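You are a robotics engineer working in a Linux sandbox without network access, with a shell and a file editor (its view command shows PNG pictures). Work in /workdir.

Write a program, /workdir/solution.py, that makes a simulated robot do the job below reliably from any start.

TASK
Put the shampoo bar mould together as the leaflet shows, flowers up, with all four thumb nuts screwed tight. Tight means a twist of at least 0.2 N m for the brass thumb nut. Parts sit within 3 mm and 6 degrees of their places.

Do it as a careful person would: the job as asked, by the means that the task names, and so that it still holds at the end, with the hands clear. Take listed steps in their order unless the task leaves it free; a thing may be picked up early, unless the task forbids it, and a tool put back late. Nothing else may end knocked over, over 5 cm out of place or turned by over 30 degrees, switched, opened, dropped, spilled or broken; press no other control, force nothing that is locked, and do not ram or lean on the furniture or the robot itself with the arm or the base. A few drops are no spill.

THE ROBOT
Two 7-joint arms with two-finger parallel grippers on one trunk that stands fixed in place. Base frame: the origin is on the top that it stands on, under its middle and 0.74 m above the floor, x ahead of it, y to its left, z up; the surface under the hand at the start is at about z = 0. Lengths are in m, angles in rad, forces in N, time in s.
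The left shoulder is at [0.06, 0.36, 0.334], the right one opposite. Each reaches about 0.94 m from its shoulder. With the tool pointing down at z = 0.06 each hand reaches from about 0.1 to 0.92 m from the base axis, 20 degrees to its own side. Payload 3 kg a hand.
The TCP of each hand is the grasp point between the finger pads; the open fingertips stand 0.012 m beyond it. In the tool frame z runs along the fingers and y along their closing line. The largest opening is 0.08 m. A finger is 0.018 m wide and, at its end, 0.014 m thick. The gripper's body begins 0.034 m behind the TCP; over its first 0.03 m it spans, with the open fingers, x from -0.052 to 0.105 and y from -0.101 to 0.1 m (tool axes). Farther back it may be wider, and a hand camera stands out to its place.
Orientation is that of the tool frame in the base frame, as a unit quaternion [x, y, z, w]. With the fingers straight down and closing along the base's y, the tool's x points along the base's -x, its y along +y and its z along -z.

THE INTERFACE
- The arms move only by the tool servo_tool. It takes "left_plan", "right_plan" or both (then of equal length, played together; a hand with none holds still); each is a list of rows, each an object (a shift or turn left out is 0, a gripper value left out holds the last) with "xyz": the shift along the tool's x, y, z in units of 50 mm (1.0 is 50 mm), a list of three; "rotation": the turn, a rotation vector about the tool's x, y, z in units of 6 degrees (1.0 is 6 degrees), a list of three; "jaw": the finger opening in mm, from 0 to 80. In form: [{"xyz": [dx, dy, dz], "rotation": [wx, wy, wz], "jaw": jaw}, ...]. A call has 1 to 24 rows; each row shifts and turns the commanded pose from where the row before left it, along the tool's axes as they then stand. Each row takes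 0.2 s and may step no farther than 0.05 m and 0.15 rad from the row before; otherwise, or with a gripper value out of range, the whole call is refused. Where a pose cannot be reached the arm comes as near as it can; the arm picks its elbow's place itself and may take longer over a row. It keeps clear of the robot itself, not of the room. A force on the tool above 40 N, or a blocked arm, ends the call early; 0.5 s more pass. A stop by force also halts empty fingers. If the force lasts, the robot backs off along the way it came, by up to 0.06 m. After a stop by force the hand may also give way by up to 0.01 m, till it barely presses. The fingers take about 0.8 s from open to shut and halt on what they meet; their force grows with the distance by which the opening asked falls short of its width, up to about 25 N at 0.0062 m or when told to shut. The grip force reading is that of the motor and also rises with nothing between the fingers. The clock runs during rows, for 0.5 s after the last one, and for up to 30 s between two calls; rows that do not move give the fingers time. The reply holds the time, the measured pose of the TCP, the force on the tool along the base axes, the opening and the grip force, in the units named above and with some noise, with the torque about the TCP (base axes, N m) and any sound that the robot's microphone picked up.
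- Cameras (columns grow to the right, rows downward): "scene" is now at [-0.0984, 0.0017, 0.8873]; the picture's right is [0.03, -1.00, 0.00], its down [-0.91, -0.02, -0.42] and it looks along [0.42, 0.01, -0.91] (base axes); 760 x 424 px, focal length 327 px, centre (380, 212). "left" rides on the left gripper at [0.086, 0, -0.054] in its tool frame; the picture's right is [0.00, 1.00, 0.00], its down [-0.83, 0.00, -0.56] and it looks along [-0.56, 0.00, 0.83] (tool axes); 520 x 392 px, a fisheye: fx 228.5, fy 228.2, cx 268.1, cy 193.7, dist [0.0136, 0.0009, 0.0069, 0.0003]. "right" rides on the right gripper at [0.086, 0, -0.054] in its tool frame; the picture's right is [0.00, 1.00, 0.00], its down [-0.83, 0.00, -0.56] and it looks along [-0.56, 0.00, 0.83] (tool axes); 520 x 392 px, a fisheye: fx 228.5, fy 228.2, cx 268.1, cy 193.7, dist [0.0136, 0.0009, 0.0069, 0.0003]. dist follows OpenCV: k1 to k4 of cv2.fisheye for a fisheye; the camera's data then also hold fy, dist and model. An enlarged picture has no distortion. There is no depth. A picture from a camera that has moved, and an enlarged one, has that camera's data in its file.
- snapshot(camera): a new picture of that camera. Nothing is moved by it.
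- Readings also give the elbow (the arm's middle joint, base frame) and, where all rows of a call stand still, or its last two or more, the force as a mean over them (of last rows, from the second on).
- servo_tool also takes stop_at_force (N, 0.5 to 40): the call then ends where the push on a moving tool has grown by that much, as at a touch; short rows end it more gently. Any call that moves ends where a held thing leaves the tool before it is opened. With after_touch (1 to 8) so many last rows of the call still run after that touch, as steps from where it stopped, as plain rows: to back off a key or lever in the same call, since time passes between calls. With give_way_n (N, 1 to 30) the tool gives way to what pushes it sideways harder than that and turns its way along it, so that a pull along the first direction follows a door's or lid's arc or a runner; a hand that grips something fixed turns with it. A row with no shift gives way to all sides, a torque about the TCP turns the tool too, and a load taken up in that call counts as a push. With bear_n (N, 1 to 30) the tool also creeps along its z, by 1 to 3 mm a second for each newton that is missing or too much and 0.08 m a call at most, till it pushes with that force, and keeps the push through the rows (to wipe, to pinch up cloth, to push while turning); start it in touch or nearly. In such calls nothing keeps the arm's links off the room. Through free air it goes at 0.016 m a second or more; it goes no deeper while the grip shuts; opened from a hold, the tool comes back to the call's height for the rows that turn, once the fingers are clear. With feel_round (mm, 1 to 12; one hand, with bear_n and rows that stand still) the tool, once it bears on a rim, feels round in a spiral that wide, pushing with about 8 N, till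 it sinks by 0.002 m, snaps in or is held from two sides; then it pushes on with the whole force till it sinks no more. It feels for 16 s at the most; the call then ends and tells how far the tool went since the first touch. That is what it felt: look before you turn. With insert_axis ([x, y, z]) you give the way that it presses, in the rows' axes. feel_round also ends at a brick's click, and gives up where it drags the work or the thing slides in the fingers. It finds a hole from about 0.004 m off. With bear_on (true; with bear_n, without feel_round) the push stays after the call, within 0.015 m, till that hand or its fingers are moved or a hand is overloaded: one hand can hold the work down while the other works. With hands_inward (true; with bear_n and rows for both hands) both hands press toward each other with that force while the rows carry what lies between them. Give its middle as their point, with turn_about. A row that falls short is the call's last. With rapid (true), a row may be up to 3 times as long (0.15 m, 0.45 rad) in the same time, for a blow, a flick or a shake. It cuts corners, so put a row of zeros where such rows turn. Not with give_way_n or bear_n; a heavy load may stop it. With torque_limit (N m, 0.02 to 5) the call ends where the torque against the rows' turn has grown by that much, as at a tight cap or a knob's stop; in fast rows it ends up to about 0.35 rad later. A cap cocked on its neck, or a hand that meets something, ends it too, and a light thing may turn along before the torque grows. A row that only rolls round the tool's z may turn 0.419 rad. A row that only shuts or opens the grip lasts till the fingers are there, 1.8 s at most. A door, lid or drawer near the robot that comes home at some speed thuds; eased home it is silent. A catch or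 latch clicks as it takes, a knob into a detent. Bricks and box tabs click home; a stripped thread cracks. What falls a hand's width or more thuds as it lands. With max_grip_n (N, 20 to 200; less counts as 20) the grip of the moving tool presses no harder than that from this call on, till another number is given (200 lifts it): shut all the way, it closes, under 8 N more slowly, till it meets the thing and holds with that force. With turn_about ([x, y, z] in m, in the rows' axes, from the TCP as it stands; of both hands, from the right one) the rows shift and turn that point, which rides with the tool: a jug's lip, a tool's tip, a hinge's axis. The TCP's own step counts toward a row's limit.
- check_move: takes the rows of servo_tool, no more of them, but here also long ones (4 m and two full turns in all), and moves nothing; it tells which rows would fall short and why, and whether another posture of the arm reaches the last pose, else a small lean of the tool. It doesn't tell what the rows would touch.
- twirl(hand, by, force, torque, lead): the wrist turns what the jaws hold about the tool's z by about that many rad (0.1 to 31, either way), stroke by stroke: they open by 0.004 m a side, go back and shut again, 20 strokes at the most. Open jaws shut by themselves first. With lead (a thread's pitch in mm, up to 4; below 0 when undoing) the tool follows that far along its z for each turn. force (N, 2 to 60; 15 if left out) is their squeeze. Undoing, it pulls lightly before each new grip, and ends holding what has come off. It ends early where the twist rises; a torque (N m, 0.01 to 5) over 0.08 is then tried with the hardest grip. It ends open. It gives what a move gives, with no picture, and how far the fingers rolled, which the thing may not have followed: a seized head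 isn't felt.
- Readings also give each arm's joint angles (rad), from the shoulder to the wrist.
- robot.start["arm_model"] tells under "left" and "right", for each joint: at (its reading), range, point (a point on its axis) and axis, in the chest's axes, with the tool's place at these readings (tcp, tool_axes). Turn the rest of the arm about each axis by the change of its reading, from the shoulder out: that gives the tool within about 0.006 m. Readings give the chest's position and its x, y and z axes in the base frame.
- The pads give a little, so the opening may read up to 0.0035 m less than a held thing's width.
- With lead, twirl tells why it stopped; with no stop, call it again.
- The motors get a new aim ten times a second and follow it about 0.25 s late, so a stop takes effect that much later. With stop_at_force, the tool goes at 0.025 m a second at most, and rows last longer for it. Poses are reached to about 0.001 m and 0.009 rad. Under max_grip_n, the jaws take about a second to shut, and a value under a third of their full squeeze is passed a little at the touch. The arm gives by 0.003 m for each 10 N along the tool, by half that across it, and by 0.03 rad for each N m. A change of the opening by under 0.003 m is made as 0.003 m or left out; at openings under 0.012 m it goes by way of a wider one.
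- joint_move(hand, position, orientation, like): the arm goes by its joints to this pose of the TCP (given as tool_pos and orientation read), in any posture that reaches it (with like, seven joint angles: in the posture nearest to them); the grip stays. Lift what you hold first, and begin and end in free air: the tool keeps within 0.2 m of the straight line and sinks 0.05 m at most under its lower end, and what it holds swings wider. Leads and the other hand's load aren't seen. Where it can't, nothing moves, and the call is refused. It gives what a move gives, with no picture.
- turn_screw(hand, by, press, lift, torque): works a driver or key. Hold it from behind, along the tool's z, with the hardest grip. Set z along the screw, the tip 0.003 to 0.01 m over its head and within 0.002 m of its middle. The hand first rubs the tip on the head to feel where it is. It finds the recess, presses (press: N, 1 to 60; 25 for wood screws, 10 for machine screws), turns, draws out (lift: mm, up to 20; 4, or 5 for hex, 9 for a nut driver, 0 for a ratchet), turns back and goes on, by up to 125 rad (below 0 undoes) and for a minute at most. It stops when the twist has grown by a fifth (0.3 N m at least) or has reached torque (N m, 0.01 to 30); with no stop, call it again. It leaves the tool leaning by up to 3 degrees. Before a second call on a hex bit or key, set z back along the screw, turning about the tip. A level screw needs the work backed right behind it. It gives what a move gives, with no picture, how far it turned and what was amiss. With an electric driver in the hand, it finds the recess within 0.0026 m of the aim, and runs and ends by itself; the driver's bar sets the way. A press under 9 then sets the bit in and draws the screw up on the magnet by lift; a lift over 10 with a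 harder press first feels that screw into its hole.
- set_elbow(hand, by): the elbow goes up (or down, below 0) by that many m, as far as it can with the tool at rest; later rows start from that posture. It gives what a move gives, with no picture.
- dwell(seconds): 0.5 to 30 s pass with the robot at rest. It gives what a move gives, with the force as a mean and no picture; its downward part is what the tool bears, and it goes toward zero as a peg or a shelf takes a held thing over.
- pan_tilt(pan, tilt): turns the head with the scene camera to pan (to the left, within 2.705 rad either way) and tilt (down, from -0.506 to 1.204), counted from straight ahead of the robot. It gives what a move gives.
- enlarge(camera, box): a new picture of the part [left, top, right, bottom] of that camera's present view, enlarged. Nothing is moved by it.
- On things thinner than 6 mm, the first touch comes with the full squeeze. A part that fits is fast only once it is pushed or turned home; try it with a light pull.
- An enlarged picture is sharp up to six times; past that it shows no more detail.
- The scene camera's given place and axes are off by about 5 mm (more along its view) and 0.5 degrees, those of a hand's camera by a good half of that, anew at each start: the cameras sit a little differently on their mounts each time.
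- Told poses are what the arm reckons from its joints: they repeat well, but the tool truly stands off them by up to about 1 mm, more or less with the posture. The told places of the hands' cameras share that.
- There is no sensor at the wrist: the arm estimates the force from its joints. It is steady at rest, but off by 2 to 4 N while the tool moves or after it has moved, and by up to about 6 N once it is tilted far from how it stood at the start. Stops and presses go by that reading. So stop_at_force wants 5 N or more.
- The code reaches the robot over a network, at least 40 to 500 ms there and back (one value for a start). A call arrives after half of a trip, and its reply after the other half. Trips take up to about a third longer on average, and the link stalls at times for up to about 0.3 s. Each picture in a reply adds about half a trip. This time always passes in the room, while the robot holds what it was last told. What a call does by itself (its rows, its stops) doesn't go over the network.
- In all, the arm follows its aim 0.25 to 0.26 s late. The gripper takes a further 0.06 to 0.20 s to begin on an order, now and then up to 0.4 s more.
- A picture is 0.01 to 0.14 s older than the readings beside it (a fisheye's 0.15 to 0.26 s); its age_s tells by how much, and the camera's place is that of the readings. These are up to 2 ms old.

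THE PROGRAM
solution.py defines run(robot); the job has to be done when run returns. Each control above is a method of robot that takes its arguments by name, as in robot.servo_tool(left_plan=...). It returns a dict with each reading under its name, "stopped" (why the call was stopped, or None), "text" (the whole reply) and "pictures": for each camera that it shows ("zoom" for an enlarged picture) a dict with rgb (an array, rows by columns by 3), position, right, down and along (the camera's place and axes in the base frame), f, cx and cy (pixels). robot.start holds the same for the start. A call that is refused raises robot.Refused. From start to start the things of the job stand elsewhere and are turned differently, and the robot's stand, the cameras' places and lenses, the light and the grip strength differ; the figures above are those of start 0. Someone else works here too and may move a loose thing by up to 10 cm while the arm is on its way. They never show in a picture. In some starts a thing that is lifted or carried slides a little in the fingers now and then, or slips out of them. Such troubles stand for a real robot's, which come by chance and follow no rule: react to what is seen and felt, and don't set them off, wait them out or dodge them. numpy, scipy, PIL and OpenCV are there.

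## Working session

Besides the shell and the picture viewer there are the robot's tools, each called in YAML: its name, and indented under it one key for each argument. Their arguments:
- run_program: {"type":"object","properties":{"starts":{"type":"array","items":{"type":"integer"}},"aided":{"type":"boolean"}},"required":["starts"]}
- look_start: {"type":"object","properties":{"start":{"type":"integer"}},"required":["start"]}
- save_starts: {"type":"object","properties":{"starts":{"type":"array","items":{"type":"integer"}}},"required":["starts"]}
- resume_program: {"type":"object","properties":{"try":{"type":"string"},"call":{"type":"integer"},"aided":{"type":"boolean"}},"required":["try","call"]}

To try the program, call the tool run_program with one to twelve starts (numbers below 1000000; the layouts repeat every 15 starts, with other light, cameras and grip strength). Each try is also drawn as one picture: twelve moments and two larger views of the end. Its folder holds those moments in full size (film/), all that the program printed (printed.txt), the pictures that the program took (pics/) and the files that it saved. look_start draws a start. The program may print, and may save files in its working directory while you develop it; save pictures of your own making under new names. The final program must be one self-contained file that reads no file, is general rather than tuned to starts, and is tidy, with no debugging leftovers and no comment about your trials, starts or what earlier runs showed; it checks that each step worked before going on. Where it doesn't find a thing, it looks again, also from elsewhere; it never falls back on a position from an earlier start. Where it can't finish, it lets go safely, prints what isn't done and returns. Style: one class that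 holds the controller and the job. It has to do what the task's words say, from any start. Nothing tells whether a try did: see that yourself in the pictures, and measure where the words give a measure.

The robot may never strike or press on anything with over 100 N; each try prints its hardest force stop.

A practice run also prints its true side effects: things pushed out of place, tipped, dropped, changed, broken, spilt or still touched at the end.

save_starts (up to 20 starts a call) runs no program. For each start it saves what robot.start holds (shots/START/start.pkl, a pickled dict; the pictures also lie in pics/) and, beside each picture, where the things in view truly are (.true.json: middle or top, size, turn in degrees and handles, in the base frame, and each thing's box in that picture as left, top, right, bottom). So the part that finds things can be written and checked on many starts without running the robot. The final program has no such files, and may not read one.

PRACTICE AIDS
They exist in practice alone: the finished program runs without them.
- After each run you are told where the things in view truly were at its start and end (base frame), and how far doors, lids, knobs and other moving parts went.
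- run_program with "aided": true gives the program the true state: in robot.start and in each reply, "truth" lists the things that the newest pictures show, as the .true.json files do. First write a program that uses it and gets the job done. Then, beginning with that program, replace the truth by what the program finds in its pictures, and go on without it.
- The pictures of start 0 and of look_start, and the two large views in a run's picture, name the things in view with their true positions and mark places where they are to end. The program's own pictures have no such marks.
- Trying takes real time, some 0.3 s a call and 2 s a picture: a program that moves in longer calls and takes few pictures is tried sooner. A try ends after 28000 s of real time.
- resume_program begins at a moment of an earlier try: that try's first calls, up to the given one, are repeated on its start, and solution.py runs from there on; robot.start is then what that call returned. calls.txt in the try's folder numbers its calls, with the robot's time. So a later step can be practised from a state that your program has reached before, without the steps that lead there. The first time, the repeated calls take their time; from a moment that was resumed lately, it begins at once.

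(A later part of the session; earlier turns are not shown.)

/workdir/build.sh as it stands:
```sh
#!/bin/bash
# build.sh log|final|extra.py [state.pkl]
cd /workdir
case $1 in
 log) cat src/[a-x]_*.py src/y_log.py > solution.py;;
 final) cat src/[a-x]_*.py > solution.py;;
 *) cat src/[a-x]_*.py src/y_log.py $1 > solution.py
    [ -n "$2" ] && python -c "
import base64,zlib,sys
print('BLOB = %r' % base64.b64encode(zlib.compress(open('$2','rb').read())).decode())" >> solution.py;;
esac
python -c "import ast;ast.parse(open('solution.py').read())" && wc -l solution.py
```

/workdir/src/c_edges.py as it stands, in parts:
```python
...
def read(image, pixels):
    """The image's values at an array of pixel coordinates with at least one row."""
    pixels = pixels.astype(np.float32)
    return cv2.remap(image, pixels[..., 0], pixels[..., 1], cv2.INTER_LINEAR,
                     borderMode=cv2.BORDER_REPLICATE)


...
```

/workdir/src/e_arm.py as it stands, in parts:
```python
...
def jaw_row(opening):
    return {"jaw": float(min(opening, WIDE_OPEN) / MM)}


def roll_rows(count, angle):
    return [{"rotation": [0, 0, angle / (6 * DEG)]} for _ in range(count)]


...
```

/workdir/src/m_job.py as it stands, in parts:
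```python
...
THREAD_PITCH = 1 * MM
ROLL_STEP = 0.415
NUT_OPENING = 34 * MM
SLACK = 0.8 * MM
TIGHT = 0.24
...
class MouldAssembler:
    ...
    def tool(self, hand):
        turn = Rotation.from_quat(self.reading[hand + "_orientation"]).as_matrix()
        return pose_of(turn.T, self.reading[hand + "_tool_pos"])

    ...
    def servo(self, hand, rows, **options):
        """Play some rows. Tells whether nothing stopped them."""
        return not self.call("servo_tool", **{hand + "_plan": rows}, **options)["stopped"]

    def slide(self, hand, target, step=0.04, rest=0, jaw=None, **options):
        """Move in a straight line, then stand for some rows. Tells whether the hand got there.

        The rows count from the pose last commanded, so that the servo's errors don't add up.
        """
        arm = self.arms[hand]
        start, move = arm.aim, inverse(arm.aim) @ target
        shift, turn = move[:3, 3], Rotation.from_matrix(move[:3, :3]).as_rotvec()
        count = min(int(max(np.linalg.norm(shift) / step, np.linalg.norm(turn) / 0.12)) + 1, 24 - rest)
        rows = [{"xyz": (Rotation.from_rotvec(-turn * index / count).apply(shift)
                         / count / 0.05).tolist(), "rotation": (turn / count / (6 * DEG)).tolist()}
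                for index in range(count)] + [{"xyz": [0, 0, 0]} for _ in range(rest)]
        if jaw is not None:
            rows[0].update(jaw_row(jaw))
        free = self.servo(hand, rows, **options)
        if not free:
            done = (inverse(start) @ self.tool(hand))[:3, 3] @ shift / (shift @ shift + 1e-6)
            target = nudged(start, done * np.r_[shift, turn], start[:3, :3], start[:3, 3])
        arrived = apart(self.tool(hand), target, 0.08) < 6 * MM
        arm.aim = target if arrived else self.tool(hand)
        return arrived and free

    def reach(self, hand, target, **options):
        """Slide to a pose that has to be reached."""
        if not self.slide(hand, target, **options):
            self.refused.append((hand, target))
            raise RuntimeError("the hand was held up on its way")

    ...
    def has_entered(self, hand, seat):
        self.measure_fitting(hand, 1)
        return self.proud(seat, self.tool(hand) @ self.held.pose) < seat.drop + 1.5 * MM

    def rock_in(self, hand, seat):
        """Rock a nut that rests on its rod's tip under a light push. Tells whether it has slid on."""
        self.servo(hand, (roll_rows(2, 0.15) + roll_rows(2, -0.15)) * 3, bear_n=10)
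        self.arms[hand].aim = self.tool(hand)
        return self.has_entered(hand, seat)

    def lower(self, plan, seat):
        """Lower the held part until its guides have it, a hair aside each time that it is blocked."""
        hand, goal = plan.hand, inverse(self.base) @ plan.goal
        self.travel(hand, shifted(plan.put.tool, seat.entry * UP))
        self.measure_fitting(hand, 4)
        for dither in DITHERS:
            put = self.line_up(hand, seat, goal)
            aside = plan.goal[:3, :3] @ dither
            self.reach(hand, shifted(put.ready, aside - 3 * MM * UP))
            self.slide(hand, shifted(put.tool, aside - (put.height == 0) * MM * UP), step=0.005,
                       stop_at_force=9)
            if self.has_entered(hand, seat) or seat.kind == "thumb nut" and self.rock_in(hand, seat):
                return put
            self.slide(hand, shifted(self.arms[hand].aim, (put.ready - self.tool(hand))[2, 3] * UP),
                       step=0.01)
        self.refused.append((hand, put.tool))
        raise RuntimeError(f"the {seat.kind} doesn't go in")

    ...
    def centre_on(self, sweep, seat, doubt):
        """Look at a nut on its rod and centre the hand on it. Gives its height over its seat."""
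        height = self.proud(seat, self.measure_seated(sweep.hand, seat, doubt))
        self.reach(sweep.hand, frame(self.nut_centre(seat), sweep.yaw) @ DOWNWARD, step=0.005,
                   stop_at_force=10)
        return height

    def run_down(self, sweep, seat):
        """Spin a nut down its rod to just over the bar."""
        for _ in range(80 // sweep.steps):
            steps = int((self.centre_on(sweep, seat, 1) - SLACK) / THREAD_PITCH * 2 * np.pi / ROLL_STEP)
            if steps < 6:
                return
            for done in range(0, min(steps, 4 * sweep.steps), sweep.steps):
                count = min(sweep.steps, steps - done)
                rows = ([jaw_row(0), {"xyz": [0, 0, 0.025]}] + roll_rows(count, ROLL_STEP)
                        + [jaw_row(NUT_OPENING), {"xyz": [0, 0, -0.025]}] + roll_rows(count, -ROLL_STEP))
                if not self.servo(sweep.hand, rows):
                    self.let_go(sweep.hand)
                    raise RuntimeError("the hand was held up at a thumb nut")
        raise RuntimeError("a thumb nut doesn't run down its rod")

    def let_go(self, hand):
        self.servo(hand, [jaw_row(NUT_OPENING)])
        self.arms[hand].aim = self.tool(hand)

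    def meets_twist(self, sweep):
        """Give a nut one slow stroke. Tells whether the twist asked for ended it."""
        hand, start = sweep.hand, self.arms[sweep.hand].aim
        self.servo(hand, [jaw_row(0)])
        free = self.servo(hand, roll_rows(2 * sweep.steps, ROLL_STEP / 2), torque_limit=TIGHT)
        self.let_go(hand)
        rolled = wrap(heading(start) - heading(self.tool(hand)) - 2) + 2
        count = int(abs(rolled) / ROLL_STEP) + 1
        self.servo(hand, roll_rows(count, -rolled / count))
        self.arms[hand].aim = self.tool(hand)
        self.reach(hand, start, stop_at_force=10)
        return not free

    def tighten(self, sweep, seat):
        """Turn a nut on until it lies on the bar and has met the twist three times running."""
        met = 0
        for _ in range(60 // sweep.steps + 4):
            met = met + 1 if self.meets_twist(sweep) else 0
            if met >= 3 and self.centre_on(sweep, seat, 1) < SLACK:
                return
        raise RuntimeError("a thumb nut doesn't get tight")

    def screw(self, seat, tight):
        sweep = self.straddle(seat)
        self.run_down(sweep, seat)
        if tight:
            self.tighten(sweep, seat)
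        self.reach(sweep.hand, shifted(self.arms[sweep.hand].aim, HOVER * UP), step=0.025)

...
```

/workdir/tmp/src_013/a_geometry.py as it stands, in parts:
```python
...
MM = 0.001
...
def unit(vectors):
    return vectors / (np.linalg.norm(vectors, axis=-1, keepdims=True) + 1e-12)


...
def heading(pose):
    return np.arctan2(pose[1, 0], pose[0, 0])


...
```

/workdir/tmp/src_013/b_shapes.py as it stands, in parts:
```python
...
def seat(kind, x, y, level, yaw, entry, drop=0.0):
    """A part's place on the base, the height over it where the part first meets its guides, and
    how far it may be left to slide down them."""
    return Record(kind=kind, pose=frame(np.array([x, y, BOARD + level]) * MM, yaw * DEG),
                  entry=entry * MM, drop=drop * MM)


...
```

```bash
cd /workdir && cat runs/015_start0/printed.txt; grep -v "fit#" runs/015_start0/log.txt | cut -c1-250 | sed -n 20,75p; grep -v "^    fit.*base" runs/017_start0/log.txt | head -50 | cut -c1-220
```

```text
push 0 0 proud 10.3/8.9 off [0.6 1.6]
push 0.6 0 proud 8.8/8.9 off [0.8 0.1]
push 1.2 0 proud 8.6/8.8 off [1.4 0.5]
  cure 1 proud 5.3/4.8 off [0.9 0.8] t 492.3
push -1.2 0 proud 10.9/11.1 off [-3.   2.4]
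  cure 2 proud 11.0/11.0 off [-2.7  2.9] t 506.0
push 0 1.2 proud 5.5/5.5 off [0.8 0. ]
push 0 -1.2 proud 6.1/5.8 off [ 0.6 -0. ]
push 1.3 1.3 proud 9.9/10.0 off [1.3 0.5]
  cure 1 proud 5.5/5.9 off [ 0.5 -0.1] t 539.1
push -1.3 -1.3 proud 6.3/5.8 off [0.8 0.1]
push 0 0 proud 6.0/5.6 off [0.6 0.4]
fitted 11 calls 63 views 23 time 553.8
  24 497.4s servo r [418.1 157.1 116.6  66.   -0.8   0.4] w 24.2 F [-1.1 -0.5  0.1] T [0.07, -0.18, -0.05]  
  26 498.9s servo r [417.  157.5 113.3  65.9  -0.4   0.2] w 24.2 F [-1.7 -0.4  0.8] T [0.14, -0.2, 0.02]  
  27 500.3s servo r [417.  157.7 112.3  66.   -0.4   0.3] w 24.2 F [-0.6 -0.7  0.5] T [0.25, -0.09, 0.02] {'stop_at_force': 9} STOP stopped in row 3 (right hand): the force on the tool changed by as much as was asked; the commanded pose now l
PUSH -1.2 0 proud 10.9/11.1 off [-3.   2.4]
  29 506.0s servo r [417.3 158.2 112.3  66.   -0.5   0.1] w 24.2 F [-1.7 -0.9  6.1] T [0.22, 0.0, 0.03] {'bear_n': 6} 
CURE 2 proud 11.0/11.0 off [-2.7  2.9]
  31 507.9s servo r [417.  157.9 117.   66.   -0.4   0.3] w 24.2 F [-1.  -0.7 -0.7] T [0.22, -0.02, -0.13] {'stop_at_force': 15} 
  32 509.1s servo r [419.6 155.  117.8  66.5  -0.4   0.2] w 24.2 F [-0.5  0.1 -0.9] T [0.02, -0.04, -0.14]  
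  34 510.7s servo r [420.1 155.7 114.3  66.5  -0.4   0.2] w 24.2 F [-1.4 -0.6 -0.2] T [0.05, -0.16, -0.06]  
  35 512.4s servo r [420.9 155.7 107.   66.5  -0.4   0.2] w 24.2 F [-0.8 -0.3  1.6] T [0.11, -0.08, 0.01] {'stop_at_force': 9} STOP stopped in row 4 (right hand): the force on the tool changed by as much as was asked; the commanded pose now l
PUSH 0 1.2 proud 5.5/5.5 off [0.8 0. ]
  37 514.4s servo r [419.9 155.8 120.1  66.9  -0.6   0.4] w 24.2 F [-0.8 -0.2 -0.7] T [0.09, -0.04, -0.12] {'stop_at_force': 15} 
  38 515.6s servo r [420.1 154.6 119.8  66.9  -0.6   0.4] w 24.2 F [-1.1 -0.4 -0.6] T [0.11, -0.03, -0.03]  
  40 517.2s servo r [420.  153.9 116.8  66.9  -0.1   0.4] w 24.2 F [ 0.1 -1.4 -0.1] T [0.2, 0.18, 0.04]  
  41 519.0s servo r [420.7 155.6 107.3  66.9  -0.3   0.3] w 24.2 F [0.3 1.2 2. ] T [0.22, -0.03, 0.07] {'stop_at_force': 9} STOP stopped in row 4 (right hand): the force on the tool changed by as much as was asked; the commanded pose now l
PUSH 0 -1.2 proud 6.1/5.8 off [ 0.6 -0. ]
  43 520.8s servo r [419.9 154.3 119.7  66.9  -0.2   0.3] w 24.2 F [-0.7  0.2 -0.2] T [0.13, 0.11, -0.05] {'stop_at_force': 15} 
  44 522.0s servo r [419.6 154.5 120.1  66.9  -0.6   0.4] w 24.2 F [-0.6  0.3  0.4] T [0.09, 0.11, -0.03]  
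  46 523.6s servo r [422.3 154.7 116.1  66.4   0.1   0.3] w 24.2 F [-2.1  0.2  0.2] T [0.04, -0.27, -0.03]  
  47 525.0s servo r [422.4 155.1 111.3  66.4   0.1   0.3] w 24.2 F [-0.8 -0.5  1.4] T [0.12, -0.08, 0.11] {'stop_at_force': 9} STOP stopped in row 3 (right hand): the force on the tool changed by as much as was asked; the commanded pose now l
PUSH 1.3 1.3 proud 9.9/10.0 off [1.3 0.5]
  49 539.1s servo r [421.8 154.5 106.8  67.    0.6   0.5] w 24.2 F [-1.3  0.1  1.2] T [0.34, -0.05, -0.03] {'bear_n': 8, 'feel_round': 2} STOP stopped in row 2 (right hand): it sank and bears again, or is held from two sides; the commanded pose is no
      | the right tool went since the first touch: [-0.0008, -0.0004, -0.0043]
CURE 1 proud 5.5/5.9 off [ 0.5 -0.1]
  51 541.0s servo r [421.5 154.5 119.9  67.2   0.6   0.5] w 24.2 F [ 0.2 -0.1 -0.3] T [0.05, 0.08, -0.09] {'stop_at_force': 15} 
  52 542.2s servo r [421.3 154.4 119.9  66.6  -0.    0.3] w 24.2 F [-0.7  0.2  0.5] T [0.07, -0.04, -0.1]  
  54 543.7s servo r [420.1 153.3 116.2  66.5   0.5   0.1] w 24.2 F [-0.9 -0.2  0.6] T [0.14, 0.02, 0.06]  
  55 545.5s servo r [421.8 153.9 107.2  66.5   0.3   0. ] w 24.2 F [ 2.5 -0.1  1. ] T [0.15, 0.0, 0.11] {'stop_at_force': 9} STOP stopped in row 4 (right hand): the force on the tool changed by as much as was asked; the commanded pose now l
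PUSH -1.3 -1.3 proud 6.3/5.8 off [0.8 0.1]
  57 547.5s servo r [419.9 153.7 119.3  66.5   0.4   0.1] w 24.2 F [-1.  -0.8  0.3] T [0.18, -0.03, -0.07] {'stop_at_force': 15} 
  58 548.7s servo r [421.  153.5 120.1  66.5  -0.    0.3] w 24.2 F [-1.8  0.3 -0.3] T [0.03, -0.07, -0.09]  
  60 550.2s servo r [420.8 154.  116.5  66.5   0.4  -0. ] w 24.2 F [-1.7 -0.5 -0.5] T [0.11, -0.22, 0.05]  
  61 551.9s servo r [420.8 154.2 107.1  66.5   0.4   0.1] w 24.2 F [-2.1 -0.4  0.3] T [0.06, -0.16, 0.17] {'stop_at_force': 9} STOP stopped in row 4 (right hand): the force on the tool changed by as much as was asked; the commanded pose now l
PUSH 0 0 proud 6.0/5.6 off [0.6 0.4]
  63 553.8s servo r [420.5 154.3 119.5  66.5   0.4   0.1] w 24.2 F [-0.9 -1.3 -1.3] T [0.2, -0.07, -0.25] {'stop_at_force': 15} 
    fit#1 v1 measure_held thumb nut [421.6 154.7 105.2 -13.6   0.2   0.2] d [-0.2 -0.5  0.5 -0.1  0.1  0. ] sup 0.90 sure 0.89 n 47 truth-est [-0.7  0.3  0.8] yaw 0.6 tilt 0
    fit#2 v1 measure_held thumb nut [421.8 155.2 104.9 -13.6   0.1   0.4] d [-0.7 -0.5  0.8 -0.1 -0.   0. ] sup 0.90 sure 0.89 n 47 truth-est [-0.8 -0.2  1.1] yaw 0.6 tilt 0
  2 458.8s servo r [421.  155.9 118.7  66.4  -0.3   0.1] w 24.9 F [ 0.3  0.5 -1.3] T [0.04, 0.0, 0.05]  
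    fit#4 v2 measure_held thumb nut [421.4 155.7 103.8 -13.6   0.2   0.1] d [ 0.1 -0.5  0.4 -0.1  0.2  0. ] sup 0.88 sure 0.86 n 47 truth-est [-0.4  0.3  0.2] yaw 0.6 tilt 0
    fit#5 v2 measure_held thumb nut [421.5 156.  103.6 -13.6   0.1   0.3] d [-0.2 -0.4  0.6 -0.   0.  -0. ] sup 0.88 sure 0.86 n 47 truth-est [-0.5  0.   0.4] yaw 0.6 tilt 0
  4 460.6s servo r [421.  155.8 115.3  66.4  -0.3   0.1] w 24.9 F [0.9 0.1 0.3] T [0.12, 0.13, 0.15]  
  5 462.1s servo r [422.  155.4 110.6  66.4  -0.3   0.1] w 24.6 F [ 1.  -0.2  1.7] T [0.15, 0.06, 0.1] {'stop_at_force': 9} STOP stopped in row 4 (right hand): the force on the tool changed by as much as was asked; the c
    fit#7 v3 measure_held thumb nut [422.5 155.6  95.4 -13.6   0.3  -0.6] d [-0.3 -0.4  0.7 -0.   0.9  0. ] sup 0.93 sure 0.90 n 47 truth-est [-0.6  0.3  0.6] yaw 0.6 tilt 1
    fit#8 v3 measure_held thumb nut [422.4 155.4  95.6 -13.6   0.3  -0.9] d [-0.  -0.4  0.5 -0.   1.2  0. ] sup 0.93 sure 0.90 n 47 truth-est [-0.5  0.6  0.4] yaw 0.6 tilt 1
## PUSH 0 0 False proud 9.2 off [0.4 0.6]
  7 465.9s servo r [422.2 155.4 110.3  66.   -0.9  -0.1] w 24.6 F [-2.8 -3.2 11.2] T [0.02, -0.06, -0.03] {'bear_n': 10} 
    fit#10 v4 measure_held thumb nut [422.8 155.5  95.3 -14.   -0.2   0.3] d [-0.1 -0.5  0.5  0.   0.5  0. ] sup 0.92 sure 0.91 n 47 truth-est [-0.8 -0.5  0.7] yaw 2.0 tilt 0
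    fit#11 v4 measure_held thumb nut [422.8 155.6  95.2 -14.   -0.1   0.3] d [-0.2 -0.4  0.6 -0.   0.6 -0. ] sup 0.90 sure 0.90 n 47 truth-est [-0.8 -0.6  0.8] yaw 2.0 tilt 0
##   ROCK False proud 9.2 off [0.6 0.4]
  9 467.6s servo r [421.  156.1 113.8  66.   -0.9  -0.1] w 24.6 F [-0.7 -0.6 -0.1] T [0.11, -0.03, -0.1] {'stop_at_force': 15} 
  10 468.8s servo r [421.1 155.2 115.1  66.5  -0.2   0.1] w 24.6 F [-1.1 -0.1  0.1] T [0.07, -0.04, -0.03]  
    fit#13 v5 measure_held thumb nut [421.5 155.1 100.1 -13.5   0.3  -0.5] d [ 0.  -0.4  0.5 -0.   0.7  0. ] sup 0.95 sure 0.92 n 47 truth-est [-0.5 -0.1  0.9] yaw 1.5 tilt 1
    fit#14 v5 measure_held thumb nut [421.4 154.9 100.3 -13.5   0.3  -0.7] d [ 0.2 -0.4  0.3 -0.   1.   0. ] sup 0.93 sure 0.89 n 47 truth-est [-0.5  0.   0.7] yaw 1.5 tilt 1
  12 470.6s servo r [422.1 155.2 119.   66.5  -0.8   0.3] w 24.6 F [-0.5 -0.2 -0.4] T [0.15, 0.01, -0.09]  
    fit#16 v6 measure_held thumb nut [422.5 155.3 104.  -13.5   0.4   0. ] d [-0.1 -0.5  0.5 -0.   0.7  0. ] sup 0.94 sure 0.92 n 47 truth-est [-0.6 -0.3  1. ] yaw 1.5 tilt 0
    fit#17 v6 measure_held thumb nut [422.5 155.1 104.1 -13.5   0.4  -0.2] d [ 0.1 -0.5  0.4 -0.   0.9  0. ] sup 0.92 sure 0.89 n 47 truth-est [-0.5 -0.1  0.9] yaw 1.5 tilt 0
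  14 472.2s servo r [423.1 155.3 116.4  66.5  -0.6   0.3] w 24.6 F [ 0.2 -0.7  0.2] T [0.21, 0.02, 0.08]  
  15 473.8s servo r [423.  155.6 110.7  66.5  -0.6   0.3] w 24.6 F [-0.5 -0.7  0.6] T [0.2, 0.02, 0.01] {'stop_at_force': 9} STOP stopped in row 4 (right hand): the force on the tool changed by as much as was asked; the 
    fit#19 v7 measure_held thumb nut [423.6 156.3  95.2 -13.5   0.6  -1.4] d [-0.7 -0.4  1.  -0.   2.1  0. ] sup 0.95 sure 0.93 n 46 truth-est [-0.7 -1.4  0.8] yaw 2.5 tilt 3
    fit#20 v7 measure_held thumb nut [423.4 155.7  95.4 -13.5   0.7  -2. ] d [-0.1 -0.4  0.8 -0.   2.8  0. ] sup 0.95 sure 0.93 n 46 truth-est [-0.5 -1.   0.6] yaw 2.5 tilt 3
## PUSH 1.2 0 False proud 8.9 off [1.2 1. ]
  17 477.8s servo r [423.  156.  110.8  66.7  -0.5  -0.1] w 24.6 F [-4.6 -4.9 10.9] T [0.2, 0.04, -0.04] {'bear_n': 10} 
    fit#22 v8 measure_held thumb nut [423.6 156.5  95.3 -13.3   0.3  -1.8] d [-0.6 -0.4  1.   0.   2.4 -0. ] sup 0.95 sure 0.93 n 46 truth-est [-0.7 -0.7  0.7] yaw 3.3 tilt 3
    fit#23 v8 measure_held thumb nut [423.4 155.9  95.5 -13.3   0.5  -2.7] d [ 0.1 -0.4  0.8  0.   3.3  0. ] sup 0.95 sure 0.93 n 46 truth-est [-0.5 -0.2  0.5] yaw 3.3 tilt 3
##   ROCK False proud 9.5 off [1.6 1.2]
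  19 479.5s servo r [422.8 155.6 114.4  66.7  -0.5  -0.1] w 24.6 F [-1.5 -0.3 -0.6] T [0.19, -0.14, -0.15] {'stop_at_force': 15} 
  20 480.7s servo r [421.6 153.4 115.   66.2  -2.4   0.3] w 24.6 F [-1.2 -2.6 -0.4] T [0.44, -0.09, -0.05]  
    fit#25 v9 measure_held thumb nut [422.4 154.6  99.4 -13.7   0.4  -0.1] d [-0.8 -0.4  1.2  0.   2.4 -0. ] sup 0.89 sure 0.81 n 46 truth-est [-0.5 -0.6  1.6] yaw 2.7 tilt 1
    fit#26 v9 measure_held thumb nut [422.1 153.9  99.7 -13.7   0.6  -1. ] d [-0.  -0.4  0.8 -0.   3.4 -0. ] sup 0.90 sure 0.85 n 46 truth-est [-0.2  0.   1.3] yaw 2.7 tilt 1
  22 482.6s servo r [420.9 154.1 120.1  66.6  -2.5   0. ] w 24.6 F [-0.5 -0.6 -0.8] T [0.21, -0.01, -0.06]  
    fit#28 v10 measure_held thumb nut [421.8 155.3 104.5 -13.4   0.1   0. ] d [-0.8 -0.4  1.2 -0.   2.5 -0. ] sup 0.85 sure 0.80 n 46 truth-est [-0.9 -1.3  1.5] yaw 3.4 tilt 1
    fit#29 v10 measure_held thumb nut [421.5 154.5 104.8 -13.4   0.2  -0.9] d [ 0.  -0.4  0.8 -0.   3.5 -0. ] sup 0.85 sure 0.76 n 46 truth-est [-0.6 -0.6  1.2] yaw 3.4 tilt 1
  24 484.2s servo r [419.9 155.1 116.6  66.6  -2.5   0. ] w 24.6 F [ 0.  -1.6 -0.1] T [0.23, 0.04, 0.07]  
  25 485.8s servo r [421.3 155.1 110.5  66.5  -2.6  -0. ] w 24.4 F [ 2.1 -2.   1.9] T [0.22, 0.01, 0.03] {'stop_at_force': 9} STOP stopped in row 4 (right hand): the force on the tool changed by as much as was asked; the
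    fit#31 v11 measure_held thumb nut [422.1 156.   95.1 -13.5  -0.2   1. ] d [-0.5 -0.4  0.9 -0.   1.6  0. ] sup 0.88 sure 0.83 n 46 truth-est [-1.1 -0.9  0.9] yaw 3.5 tilt 0
    fit#32 v11 measure_held thumb nut [422.1 155.7  95.2 -13.4  -0.1   0.5] d [-0.2 -0.5  0.8 -0.   2.1 -0. ] sup 0.88 sure 0.83 n 46 truth-est [-1.  -0.6  0.8] yaw 3.4 tilt 0
## PUSH -1.2 0 False proud 9.1 off [-0.   0.7]
  27 489.7s servo r [421.5 155.6 110.4  66.5  -2.8  -0.3] w 24.4 F [ 0.5 -5.  10.1] T [0.28, -0.06, -0.03] {'bear_n': 10} 
    fit#34 v12 measure_held thumb nut [422.5 156.6  94.9 -13.5  -0.4   0.7] d [-0.6 -0.4  1.1 -0.   2.  -0. ] sup 0.89 sure 0.82 n 46 truth-est [-0.4 -0.6  1.1] yaw 5.5 tilt 1
    fit#35 v12 measure_held thumb nut [422.2 155.9  95.2 -13.5  -0.3   0. ] d [ 0.1 -0.4  0.7  0.   2.7 -0. ] sup 0.88 sure 0.82 n 46 truth-est [-0.2  0.1  0.8] yaw 5.5 tilt 1
##   ROCK False proud 9.0 off [0.4 1.3]
  29 491.5s servo r [420.  155.4 114.8  66.3  -2.5   0.3] w 24.4 F [-0.3 -1.3 -0.5] T [0.19, 0.09, -0.12] {'stop_at_force': 15} 
  30 492.7s servo r [420.1 153.8 115.2  66.5  -1.8   0.5] w 24.4 F [-0.2 -1.2 -0.6] T [0.21, 0.13, -0.12]  
    fit#37 v13 measure_held thumb nut [420.6 154.4  99.8 -13.5   0.5  -0.1] d [-0.3 -0.4  0.9  0.   2.  -0. ] sup 0.88 sure 0.87 n 46 truth-est [-0.7 -0.4  1.2] yaw 5.5 tilt 1
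    fit#38 v13 measure_held thumb nut [420.5 153.9 100.  -13.5   0.6  -0.7] d [ 0.2 -0.4  0.7  0.   2.6 -0. ] sup 0.92 sure 0.89 n 46 truth-est [-0.6 -0.   1. ] yaw 5.5 tilt 1
```

```bash
cd /workdir && python - <<'EOF'
s=open('src/m_job.py').read()
a=s.index("    def rock_in(self"); b=s.index("    def lower(self")
s=s[:a]+'''    def steer_in(self, hand, seat):
        """Slide a nut from its rod's tip toward the middle under a light push, until it sinks."""
        for _ in range(3):
            miss = (self.base @ seat.pose - self.tool(hand) @ self.held.pose)[:3, 3] * [1, 1, 0]
            shift = (miss + 0.7 * MM * unit(miss)) @ self.tool(hand)[:3, :3]
            self.servo(hand, still_rows(2) + [{"xyz": (shift / 4 / 0.05).tolist()}] * 4 + still_rows(2),
                       bear_n=8)
            self.arms[hand].aim = self.tool(hand)
            if self.has_entered(hand, seat):
                return True
        return False

'''+s[b:]
s=s.replace("self.rock_in(hand, seat)","self.steer_in(hand, seat)")
s=s.replace('''for index in range(count)] + [{"xyz": [0, 0, 0]} for _ in range(rest)]''','''for index in range(count)] + still_rows(rest)''')
a=s.index("    def let_go(self"); b=s.index("    def screw(self")
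s=s[:a]+'''    def meets_twist(self, sweep):
        """Give a nut one slow stroke. Tells whether it met the twist that counts as tight.

        The stroke goes a little farther than that in any case, as far as the fingers can turn it.
        """
        hand, start = sweep.hand, self.arms[sweep.hand].aim
        self.servo(hand, [jaw_row(0)])
        met = not self.servo(hand, roll_rows(2 * sweep.steps - 4, ROLL_STEP / 2), torque_limit=TIGHT)
        rolled = (heading(start) - heading(self.tool(hand)) + 2 * ROLL_STEP) % (2 * np.pi)
        count = int(rolled / ROLL_STEP) + 1
        self.stroke(hand, roll_rows(4, ROLL_STEP / 2), roll_rows(count, -rolled / count))
        self.arms[hand].aim = self.tool(hand)
        self.reach(hand, start, stop_at_force=10)
        return met

    def tighten(self, sweep, seat):
        """Turn a nut on until it lies on the bar and has met the twist twice running."""
        met = 0
        for _ in range(60 // sweep.steps + 2):
            met = met + 1 if self.meets_twist(sweep) else 0
            if met >= 2 and self.centre_on(sweep, seat, 1) < SLACK:
                return
        raise RuntimeError("a thumb nut doesn't get tight")

'''+s[b:]
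a=s.index("    def run_down(self"); b=s.index("    def meets_twist(self")
s=s[:a]+'''    def stroke(self, hand, turning, returning):
        """Play the rows that turn a nut, open the fingers and play the rows that lead back."""
        if not self.servo(hand, turning + [jaw_row(NUT_OPENING)] + returning):
            self.servo(hand, [jaw_row(NUT_OPENING)])
            self.arms[hand].aim = self.tool(hand)
            raise RuntimeError("the hand was held up at a thumb nut")

    def run_down(self, sweep, seat):
        """Spin a nut down its rod to just over the bar, pressing a little to make the thread bite."""
        for _ in range(80 // sweep.steps):
            steps = int((self.centre_on(sweep, seat, 1) - SLACK) / THREAD_PITCH * 2 * np.pi / ROLL_STEP)
            if steps < 6:
                return
            for done in range(0, min(steps, 4 * sweep.steps), sweep.steps):
                count = min(sweep.steps, steps - done)
                self.stroke(sweep.hand, [jaw_row(0), {"xyz": [0, 0, 0.025]}] + roll_rows(count, ROLL_STEP),
                            [{"xyz": [0, 0, -0.025]}] + roll_rows(count, -ROLL_STEP))
        raise RuntimeError("a thumb nut doesn't run down its rod")

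'''+s[b:]
open('src/m_job.py','w').write(s)
s=open('src/e_arm.py').read()
s=s.replace('''def roll_rows(''','''def still_rows(count):
    return [{"xyz": [0, 0, 0]} for _ in range(count)]


def roll_rows(''')
open('src/e_arm.py','w').write(s)
EOF
echo "CAP = 135" > tmp/cap.py; ./build.sh tmp/cap.py
```

```text
1751 solution.py
```

run_program:
  starts: [121,126,128,122,124,134,129,120]
  aided: true

```text
start 121: the program ran to its end; ended at 138 s after 101 calls; force stops 0; side effects: mo floor1 is still touched; picture: runs/018_start121/film.png
truly, at the start (base frame, m): mould base middle [0.284, 0.112, 0.053], turned 97.0 degrees; flower plate middle [0.428, -0.07, 0.013], turned 0.0 degrees; short wall middle [0.368, 0.372, 0.034], turned 0.0 degrees; long wall middle [0.368, 0.28, 0.031], turned 0.0 degrees; short divider middle [0.428, -0.205, 0.026], turned 0.0 degrees; clamp bar middle [0.379, 0.505, 0.014], turned 7.0 degrees; flower plate middle [0.428, -0.148, 0.013], turned 0.0 degrees; short wall middle [0.368, 0.418, 0.034], turned 0.0 degrees; long wall middle [0.368, 0.326, 0.031], turned 0.0 degrees; short divider middle [0.428, -0.252, 0.026], turned 0.0 degrees; clamp bar middle [0.308, -0.15, 0.014], turned -90.0 degrees; long divider middle [0.493, 0.11, 0.031], turned -90.0 degrees; brass thumb nut middle [0.097, -0.019, 0.007], turned -63.0 degrees; brass thumb nut middle [0.231, -0.155, 0.015], turned -76.0 degrees; brass thumb nut middle [0.273, -0.324, 0.007], turned -179.0 degrees; brass thumb nut middle [0.164, -0.176, 0.007], turned 29.0 degrees
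truly, at the end (base frame, m): mould base middle [0.284, 0.112, 0.053], turned 97.0 degrees; flower plate middle [0.258, 0.109, 0.033], turned 97.0 degrees; short wall middle [0.368, 0.372, 0.034], turned 0.0 degrees; long wall middle [0.368, 0.28, 0.031], turned 0.0 degrees; short divider middle [0.428, -0.205, 0.026], turned 0.0 degrees; clamp bar middle [0.379, 0.505, 0.014], turned 7.0 degrees; flower plate middle [0.311, 0.115, 0.197], turned 97.0 degrees; short wall middle [0.368, 0.418, 0.034], turned 0.0 degrees; long wall middle [0.368, 0.326, 0.031], turned 0.0 degrees; short divider middle [0.428, -0.252, 0.026], turned 0.0 degrees; clamp bar middle [0.308, -0.15, 0.014], turned -90.0 degrees; long divider middle [0.493, 0.11, 0.031], turned -90.0 degrees; brass thumb nut middle [0.097, -0.019, 0.007], turned -63.0 degrees; brass thumb nut middle [0.231, -0.155, 0.015], turned -76.0 degrees; brass thumb nut middle [0.273, -0.324, 0.007], turned -179.0 degrees; brass thumb nut middle [0.164, -0.176, 0.007], turned 29.0 degrees
mishap at call 68 fill flower plate : the flower plate isn't where it was
QUIT time cap
fitted 1 calls 101 views 44 time 137.9

start 126: the program ran to its end; ended at 136 s after 96 calls; force stops 0; side effects: mo end0 is still touched; picture: runs/018_start126/film.png
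truly, at the start (base frame, m): mould base middle [0.29, 0.124, 0.053], turned 167.0 degrees; flower plate middle [0.428, -0.07, 0.013], turned 0.0 degrees; short wall middle [0.368, 0.372, 0.034], turned 0.0 degrees; long wall middle [0.368, 0.28, 0.031], turned 0.0 degrees; short divider middle [0.428, -0.205, 0.026], turned 0.0 degrees; clamp bar middle [0.435, 0.521, 0.01], turned 0.0 degrees; flower plate middle [0.428, -0.148, 0.013], turned 0.0 degrees; short wall middle [0.368, 0.418, 0.034], turned 0.0 degrees; long wall middle [0.368, 0.326, 0.031], turned 0.0 degrees; short divider middle [0.428, -0.252, 0.026], turned 0.0 degrees; clamp bar middle [0.308, -0.15, 0.014], turned -90.0 degrees; long divider middle [0.493, 0.11, 0.031], turned -90.0 degrees; brass thumb nut middle [0.209, -0.064, 0.015], turned -67.0 degrees; brass thumb nut middle [0.246, -0.12, 0.015], turned -90.0 degrees; brass thumb nut middle [0.154, -0.183, 0.007], turned -39.0 degrees; brass thumb nut middle [0.247, -0.323, 0.007], turned -64.0 degrees
truly, at the end (base frame, m): mould base middle [0.29, 0.124, 0.053], turned 167.0 degrees; flower plate middle [0.284, 0.097, 0.033], turned 167.0 degrees; short wall middle [0.368, 0.371, 0.048], turned 0.0 degrees; long wall middle [0.368, 0.28, 0.031], turned 0.0 degrees; short divider middle [0.428, -0.205, 0.026], turned 0.0 degrees; clamp bar middle [0.435, 0.521, 0.01], turned 0.0 degrees; flower plate middle [0.297, 0.15, 0.033], turned 167.0 degrees; short wall middle [0.368, 0.418, 0.034], turned 0.0 degrees; long wall middle [0.368, 0.326, 0.031], turned 0.0 degrees; short divider middle [0.428, -0.252, 0.026], turned 0.0 degrees; clamp bar middle [0.308, -0.15, 0.014], turned -90.0 degrees; long divider middle [0.493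, 0.11, 0.031], turned -90.0 degrees; brass thumb nut middle [0.154, -0.183, 0.007], turned -39.0 degrees; mould kit board middle [0.368, 0.11, 0.01], turned -90.0 degrees; mould leaflet middle [0.625, 0.11, 0.133], turned -90.0 degrees
mishap at call 60 fill flower plate : the arm was held up on its way
QUIT time cap
fitted 2 calls 96 views 34 time 135.9

start 128: the program ran to its end; ended at 138 s after 110 calls; force stops 0; side effects: none; picture: runs/018_start128/film.png
truly, at the start (base frame, m): mould base middle [0.333, 0.01, 0.053], turned -90.0 degrees; flower plate middle [0.428, -0.17, 0.013], turned 0.0 degrees; short wall middle [0.368, 0.272, 0.034], turned 0.0 degrees; long wall middle [0.368, 0.18, 0.031], turned 0.0 degrees; short divider middle [0.428, -0.305, 0.026], turned 0.0 degrees; clamp bar middle [0.412, 0.408, 0.014], turned -167.0 degrees; flower plate middle [0.428, -0.248, 0.013], turned 0.0 degrees; short wall middle [0.368, 0.318, 0.034], turned 0.0 degrees; long wall middle [0.368, 0.226, 0.031], turned 0.0 degrees; short divider middle [0.428, -0.352, 0.026], turned 0.0 degrees; clamp bar middle [0.308, -0.25, 0.014], turned -90.0 degrees; long divider middle [0.493, 0.01, 0.031], turned -90.0 degrees; brass thumb nut middle [0.088, -0.1, 0.007], turned 100.0 degrees; brass thumb nut middle [0.219, -0.24, 0.015], turned -93.0 degrees; brass thumb nut middle [0.249, -0.291, 0.015], turned -83.0 degrees; mould leaflet middle [0.625, 0.01, 0.133], turned -90.0 degrees
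truly, at the end (base frame, m): mould base middle [0.333, 0.01, 0.053], turned -90.0 degrees; flower plate middle [0.306, 0.011, 0.033], turned -90.0 degrees; short wall middle [0.333, 0.095, 0.049], turned -180.0 degrees; long wall middle [0.368, 0.18, 0.031], turned 0.0 degrees; short divider middle [0.428, -0.305, 0.026], turned 0.0 degrees; clamp bar middle [0.412, 0.408, 0.014], turned -167.0 degrees; flower plate middle [0.361, 0.011, 0.033], turned 90.0 degrees; short wall middle [0.368, 0.318, 0.034], turned 0.0 degrees; long wall middle [0.368, 0.226, 0.031], turned 0.0 degrees; short divider middle [0.428, -0.352, 0.026], turned 0.0 degrees; clamp bar middle [0.308, -0.25, 0.014], turned -90.0 degrees; long divider middle [0.493, 0.01, 0.031], turned -90.0 degrees; brass thumb nut middle [0.088, -0.1, 0.007], turned 100.0 degrees; brass thumb nut middle [0.219, -0.24, 0.015], turned -93.0 degrees; brass thumb nut middle [0.199, -0.377, 0.009], turned -9.0 degrees; brass thumb nut middle [0.249, -0.291, 0.015], turned -83.0 degrees
QUIT time cap
fitted 3 calls 110 views 38 time 137.9

start 122: the program ran to its end; ended at 137 s after 81 calls; force stops 1, the hardest at 40 N; side effects: none; picture: runs/018_start122/film.png
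truly, at the start (base frame, m): mould base middle [0.283, 0.11, 0.053], turned -90.0 degrees; flower plate middle [0.378, -0.07, 0.013], turned 0.0 degrees; short wall middle [0.318, 0.372, 0.034], turned 0.0 degrees; long wall middle [0.318, 0.28, 0.031], turned 0.0 degrees; short divider middle [0.378, -0.205, 0.026], turned 0.0 degrees; clamp bar middle [0.318, 0.468, 0.014], turned 0.0 degrees; flower plate middle [0.378, -0.148, 0.013], turned 0.0 degrees; short wall middle [0.318, 0.418, 0.034], turned 0.0 degrees; long wall middle [0.318, 0.326, 0.031], turned 0.0 degrees; short divider middle [0.378, -0.252, 0.026], turned 0.0 degrees; clamp bar middle [0.232, -0.133, 0.014], turned -83.0 degrees; long divider middle [0.443, 0.11, 0.031], turned -90.0 degrees; brass thumb nut middle [0.117, -0.011, 0.007], turned 167.0 degrees; brass thumb nut middle [0.112, -0.101, 0.007], turned -30.0 degrees; brass thumb nut middle [0.195, -0.315, 0.007], turned 115.0 degrees; brass thumb nut middle [0.248, -0.319, 0.007], turned -174.0 degrees
truly, at the end (base frame, m): mould base middle [0.283, 0.11, 0.053], turned -90.0 degrees; flower plate middle [0.255, 0.111, 0.033], turned -90.0 degrees; short wall middle [0.318, 0.372, 0.034], turned 0.0 degrees; long wall middle [0.318, 0.28, 0.031], turned 0.0 degrees; short divider middle [0.378, -0.205, 0.026], turned 0.0 degrees; clamp bar middle [0.318, 0.468, 0.014], turned 0.0 degrees; flower plate middle [0.31, 0.11, 0.033], turned -90.0 degrees; short wall middle [0.318, 0.418, 0.034], turned 0.0 degrees; long wall middle [0.318, 0.326, 0.031], turned 0.0 degrees; short divider middle [0.378, -0.252, 0.026], turned 0.0 degrees; clamp bar middle [0.232, -0.133, 0.014], turned -83.0 degrees; long divider middle [0.443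, 0.11, 0.031], turned -90.0 degrees; brass thumb nut middle [0.117, -0.011, 0.007], turned 167.0 degrees; brass thumb nut middle [0.112, -0.101, 0.007], turned -30.0 degrees; brass thumb nut middle [0.195, -0.315, 0.007], turned 115.0 degrees; brass thumb nut middle [0.248, -0.319, 0.007], turned -174.0 degrees
mishap at call 50 fill flower plate : the arm was held up on its way
QUIT time cap
fitted 1 calls 81 views 31 time 137.2

start 124: the program ran to its end; ended at 137 s after 83 calls; force stops 0; side effects: none; picture: runs/018_start124/film.png
truly, at the start (base frame, m): mould base middle [0.325, 0.096, 0.053], turned 163.0 degrees; flower plate middle [0.428, -0.07, 0.013], turned 0.0 degrees; short wall middle [0.368, 0.372, 0.034], turned 0.0 degrees; long wall middle [0.368, 0.28, 0.031], turned 0.0 degrees; short divider middle [0.428, -0.205, 0.026], turned 0.0 degrees; clamp bar middle [0.329, 0.499, 0.014], turned -166.0 degrees; flower plate middle [0.473, -0.157, 0.013], turned -5.0 degrees; short wall middle [0.368, 0.418, 0.034], turned 0.0 degrees; long wall middle [0.368, 0.326, 0.031], turned 0.0 degrees; short divider middle [0.428, -0.252, 0.026], turned 0.0 degrees; clamp bar middle [0.308, -0.15, 0.014], turned -90.0 degrees; long divider middle [0.493, 0.11, 0.031], turned -90.0 degrees; brass thumb nut middle [0.071, 0.043, 0.007], turned 13.0 degrees; brass thumb nut middle [0.262, -0.105, 0.015], turned -40.0 degrees; brass thumb nut middle [0.058, -0.233, 0.007], turned 116.0 degrees; brass thumb nut middle [0.199, -0.169, 0.01], turned 154.0 degrees
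truly, at the end (base frame, m): mould base middle [0.325, 0.096, 0.053], turned 163.0 degrees; flower plate middle [0.317, 0.07, 0.033], turned -17.0 degrees; short wall middle [0.368, 0.372, 0.034], turned 0.0 degrees; long wall middle [0.368, 0.28, 0.031], turned 0.0 degrees; short divider middle [0.428, -0.205, 0.026], turned 0.0 degrees; clamp bar middle [0.329, 0.499, 0.014], turned -166.0 degrees; flower plate middle [0.478, -0.158, 0.013], turned -6.0 degrees; short wall middle [0.368, 0.418, 0.034], turned 0.0 degrees; long wall middle [0.368, 0.326, 0.031], turned 0.0 degrees; short divider middle [0.428, -0.252, 0.026], turned 0.0 degrees; clamp bar middle [0.308, -0.15, 0.014], turned -90.0 degrees; long divider middle [0.493, 0.11, 0.031], turned -90.0 degrees; brass thumb nut middle [0.071, 0.043, 0.007], turned 13.0 degrees; brass thumb nut middle [0.262, -0.105, 0.015], turned -40.0 degrees; brass thumb nut middle [0.058, -0.233, 0.007], turned 116.0 degrees; brass thumb nut middle [0.199, -0.169, 0.01], turned 154.0 degrees
mishap at call 69 fill flower plate : the hand was held up on its way
QUIT time cap
fitted 1 calls 83 views 32 time 137.2

start 134: the program ran to its end; ended at 137 s after 103 calls; force stops 0; side effects: none; picture: runs/018_start134/film.png
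truly, at the start (base frame, m): mould base middle [0.321, 0.132, 0.053], turned -163.0 degrees; flower plate middle [0.428, -0.07, 0.013], turned 0.0 degrees; short wall middle [0.368, 0.372, 0.034], turned 0.0 degrees; long wall middle [0.368, 0.28, 0.031], turned 0.0 degrees; short divider middle [0.428, -0.205, 0.026], turned 0.0 degrees; clamp bar middle [0.416, 0.516, 0.013], turned -10.0 degrees; flower plate middle [0.428, -0.148, 0.013], turned 0.0 degrees; short wall middle [0.368, 0.418, 0.034], turned 0.0 degrees; long wall middle [0.357, 0.306, 0.031], turned 180.0 degrees; short divider middle [0.428, -0.252, 0.026], turned 0.0 degrees; clamp bar middle [0.233, -0.11, 0.014], turned 177.0 degrees; long divider middle [0.493, 0.11, 0.031], turned -90.0 degrees; brass thumb nut middle [0.125, 0.001, 0.007], turned -98.0 degrees; brass thumb nut middle [0.198, -0.152, 0.009], turned 90.0 degrees; brass thumb nut middle [0.144, -0.198, 0.007], turned 68.0 degrees; brass thumb nut middle [0.294, -0.238, 0.015], turned -159.0 degrees
truly, at the end (base frame, m): mould base middle [0.321, 0.132, 0.053], turned -163.0 degrees; flower plate middle [0.329, 0.107, 0.033], turned -163.0 degrees; short wall middle [0.24, 0.107, 0.049], turned -72.0 degrees; long wall middle [0.368, 0.28, 0.031], turned 0.0 degrees; short divider middle [0.428, -0.205, 0.026], turned 0.0 degrees; clamp bar middle [0.416, 0.516, 0.013], turned -10.0 degrees; flower plate middle [0.313, 0.159, 0.033], turned 17.0 degrees; short wall middle [0.368, 0.418, 0.034], turned 0.0 degrees; long wall middle [0.357, 0.306, 0.031], turned 180.0 degrees; short divider middle [0.428, -0.252, 0.026], turned 0.0 degrees; clamp bar middle [0.233, -0.11, 0.014], turned 177.0 degrees; long divider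 middle [0.493, 0.11, 0.031], turned -90.0 degrees; brass thumb nut middle [0.125, 0.001, 0.007], turned -98.0 degrees; brass thumb nut middle [0.198, -0.152, 0.009], turned 90.0 degrees; brass thumb nut middle [0.144, -0.198, 0.007], turned 68.0 degrees; brass thumb nut middle [0.294, -0.238, 0.015], turned -159.0 degrees
QUIT time cap
fitted 3 calls 103 views 35 time 136.5

start 129: the program ran to its end; ended at 136 s after 72 calls; force stops 2, the hardest at 40 N; side effects: none; picture: runs/018_start129/film.png
truly, at the start (base frame, m): mould base middle [0.316, 0.115, 0.053], turned 1.0 degrees; flower plate middle [0.428, -0.07, 0.013], turned 0.0 degrees; short wall middle [0.368, 0.372, 0.034], turned 0.0 degrees; long wall middle [0.401, 0.299, 0.031], turned 179.0 degrees; short divider middle [0.428, -0.205, 0.026], turned 0.0 degrees; clamp bar middle [0.356, 0.516, 0.013], turned 51.0 degrees; flower plate middle [0.428, -0.148, 0.013], turned 0.0 degrees; short wall middle [0.368, 0.418, 0.034], turned 0.0 degrees; long wall middle [0.368, 0.326, 0.031], turned 0.0 degrees; short divider middle [0.428, -0.252, 0.026], turned 0.0 degrees; clamp bar middle [0.308, -0.15, 0.014], turned -90.0 degrees; long divider middle [0.493, 0.11, 0.031], turned -90.0 degrees; brass thumb nut middle [0.119, 0.036, 0.007], turned 65.0 degrees; brass thumb nut middle [0.063, -0.12, 0.007], turned 49.0 degrees; brass thumb nut middle [0.113, -0.209, 0.007], turned -11.0 degrees; brass thumb nut middle [0.305, -0.323, 0.007], turned 29.0 degrees
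truly, at the end (base frame, m): mould base middle [0.316, 0.115, 0.053], turned 1.0 degrees; flower plate middle [0.317, 0.088, 0.033], turned -179.0 degrees; short wall middle [0.368, 0.372, 0.034], turned 0.0 degrees; long wall middle [0.401, 0.299, 0.031], turned 179.0 degrees; short divider middle [0.428, -0.205, 0.026], turned 0.0 degrees; clamp bar middle [0.356, 0.516, 0.013], turned 51.0 degrees; flower plate middle [0.316, 0.142, 0.033], turned -179.0 degrees; short wall middle [0.368, 0.418, 0.034], turned 0.0 degrees; long wall middle [0.368, 0.326, 0.031], turned 0.0 degrees; short divider middle [0.428, -0.252, 0.026], turned 0.0 degrees; clamp bar middle [0.308, -0.15, 0.014], turned -90.0 degrees; long divider middle [0.493, 0.11, 0.031], turned -90.0 degrees; brass thumb nut middle [0.119, 0.036, 0.007], turned 65.0 degrees; brass thumb nut middle [0.063, -0.12, 0.007], turned 49.0 degrees; brass thumb nut middle [0.113, -0.209, 0.007], turned -11.0 degrees; brass thumb nut middle [0.305, -0.323, 0.007], turned 29.0 degrees
QUIT time cap
fitted 1 calls 72 views 26 time 135.7

start 120: the program ran to its end; ended at 137 s after 79 calls; force stops 1, the hardest at 57 N; side effects: none; picture: runs/018_start120/film.png
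truly, at the start (base frame, m): mould base middle [0.307, 0.104, 0.053], turned 167.0 degrees; flower plate middle [0.428, -0.07, 0.013], turned 0.0 degrees; short wall middle [0.368, 0.372, 0.034], turned 0.0 degrees; long wall middle [0.368, 0.28, 0.031], turned 0.0 degrees; short divider middle [0.428, -0.205, 0.026], turned 0.0 degrees; clamp bar middle [0.458, 0.498, 0.014], turned -18.0 degrees; flower plate middle [0.428, -0.148, 0.013], turned 0.0 degrees; short wall middle [0.368, 0.418, 0.034], turned 0.0 degrees; long wall middle [0.368, 0.326, 0.031], turned 0.0 degrees; short divider middle [0.428, -0.252, 0.026], turned 0.0 degrees; clamp bar middle [0.308, -0.15, 0.014], turned -90.0 degrees; long divider middle [0.493, 0.11, 0.031], turned -90.0 degrees; brass thumb nut middle [0.269, -0.045, 0.015], turned -5.0 degrees; brass thumb nut middle [0.121, -0.136, 0.007], turned 20.0 degrees; brass thumb nut middle [0.241, -0.32, 0.007], turned 108.0 degrees; brass thumb nut middle [0.125, -0.241, 0.007], turned 83.0 degrees
truly, at the end (base frame, m): mould base middle [0.307, 0.104, 0.053], turned 167.0 degrees; flower plate middle [0.301, 0.078, 0.033], turned 167.0 degrees; short wall middle [0.368, 0.372, 0.034], turned 0.0 degrees; long wall middle [0.368, 0.28, 0.031], turned 0.0 degrees; short divider middle [0.428, -0.205, 0.026], turned 0.0 degrees; clamp bar middle [0.458, 0.498, 0.014], turned -18.0 degrees; flower plate middle [0.313, 0.131, 0.033], turned 167.0 degrees; short wall middle [0.368, 0.418, 0.034], turned 0.0 degrees; long wall middle [0.368, 0.326, 0.031], turned 0.0 degrees; short divider middle [0.428, -0.252, 0.026], turned 0.0 degrees; clamp bar middle [0.308, -0.15, 0.014], turned -90.0 degrees; long divider middle [0.493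, 0.11, 0.031], turned -90.0 degrees; brass thumb nut middle [0.269, -0.045, 0.015], turned -5.0 degrees; brass thumb nut middle [0.121, -0.136, 0.007], turned 20.0 degrees; brass thumb nut middle [0.241, -0.32, 0.007], turned 108.0 degrees; brass thumb nut middle [0.125, -0.241, 0.007], turned 83.0 degrees
mishap at call 72 fill short wall : the arm was held up on its way
QUIT time cap
fitted 2 calls 79 views 30 time 136.7
```

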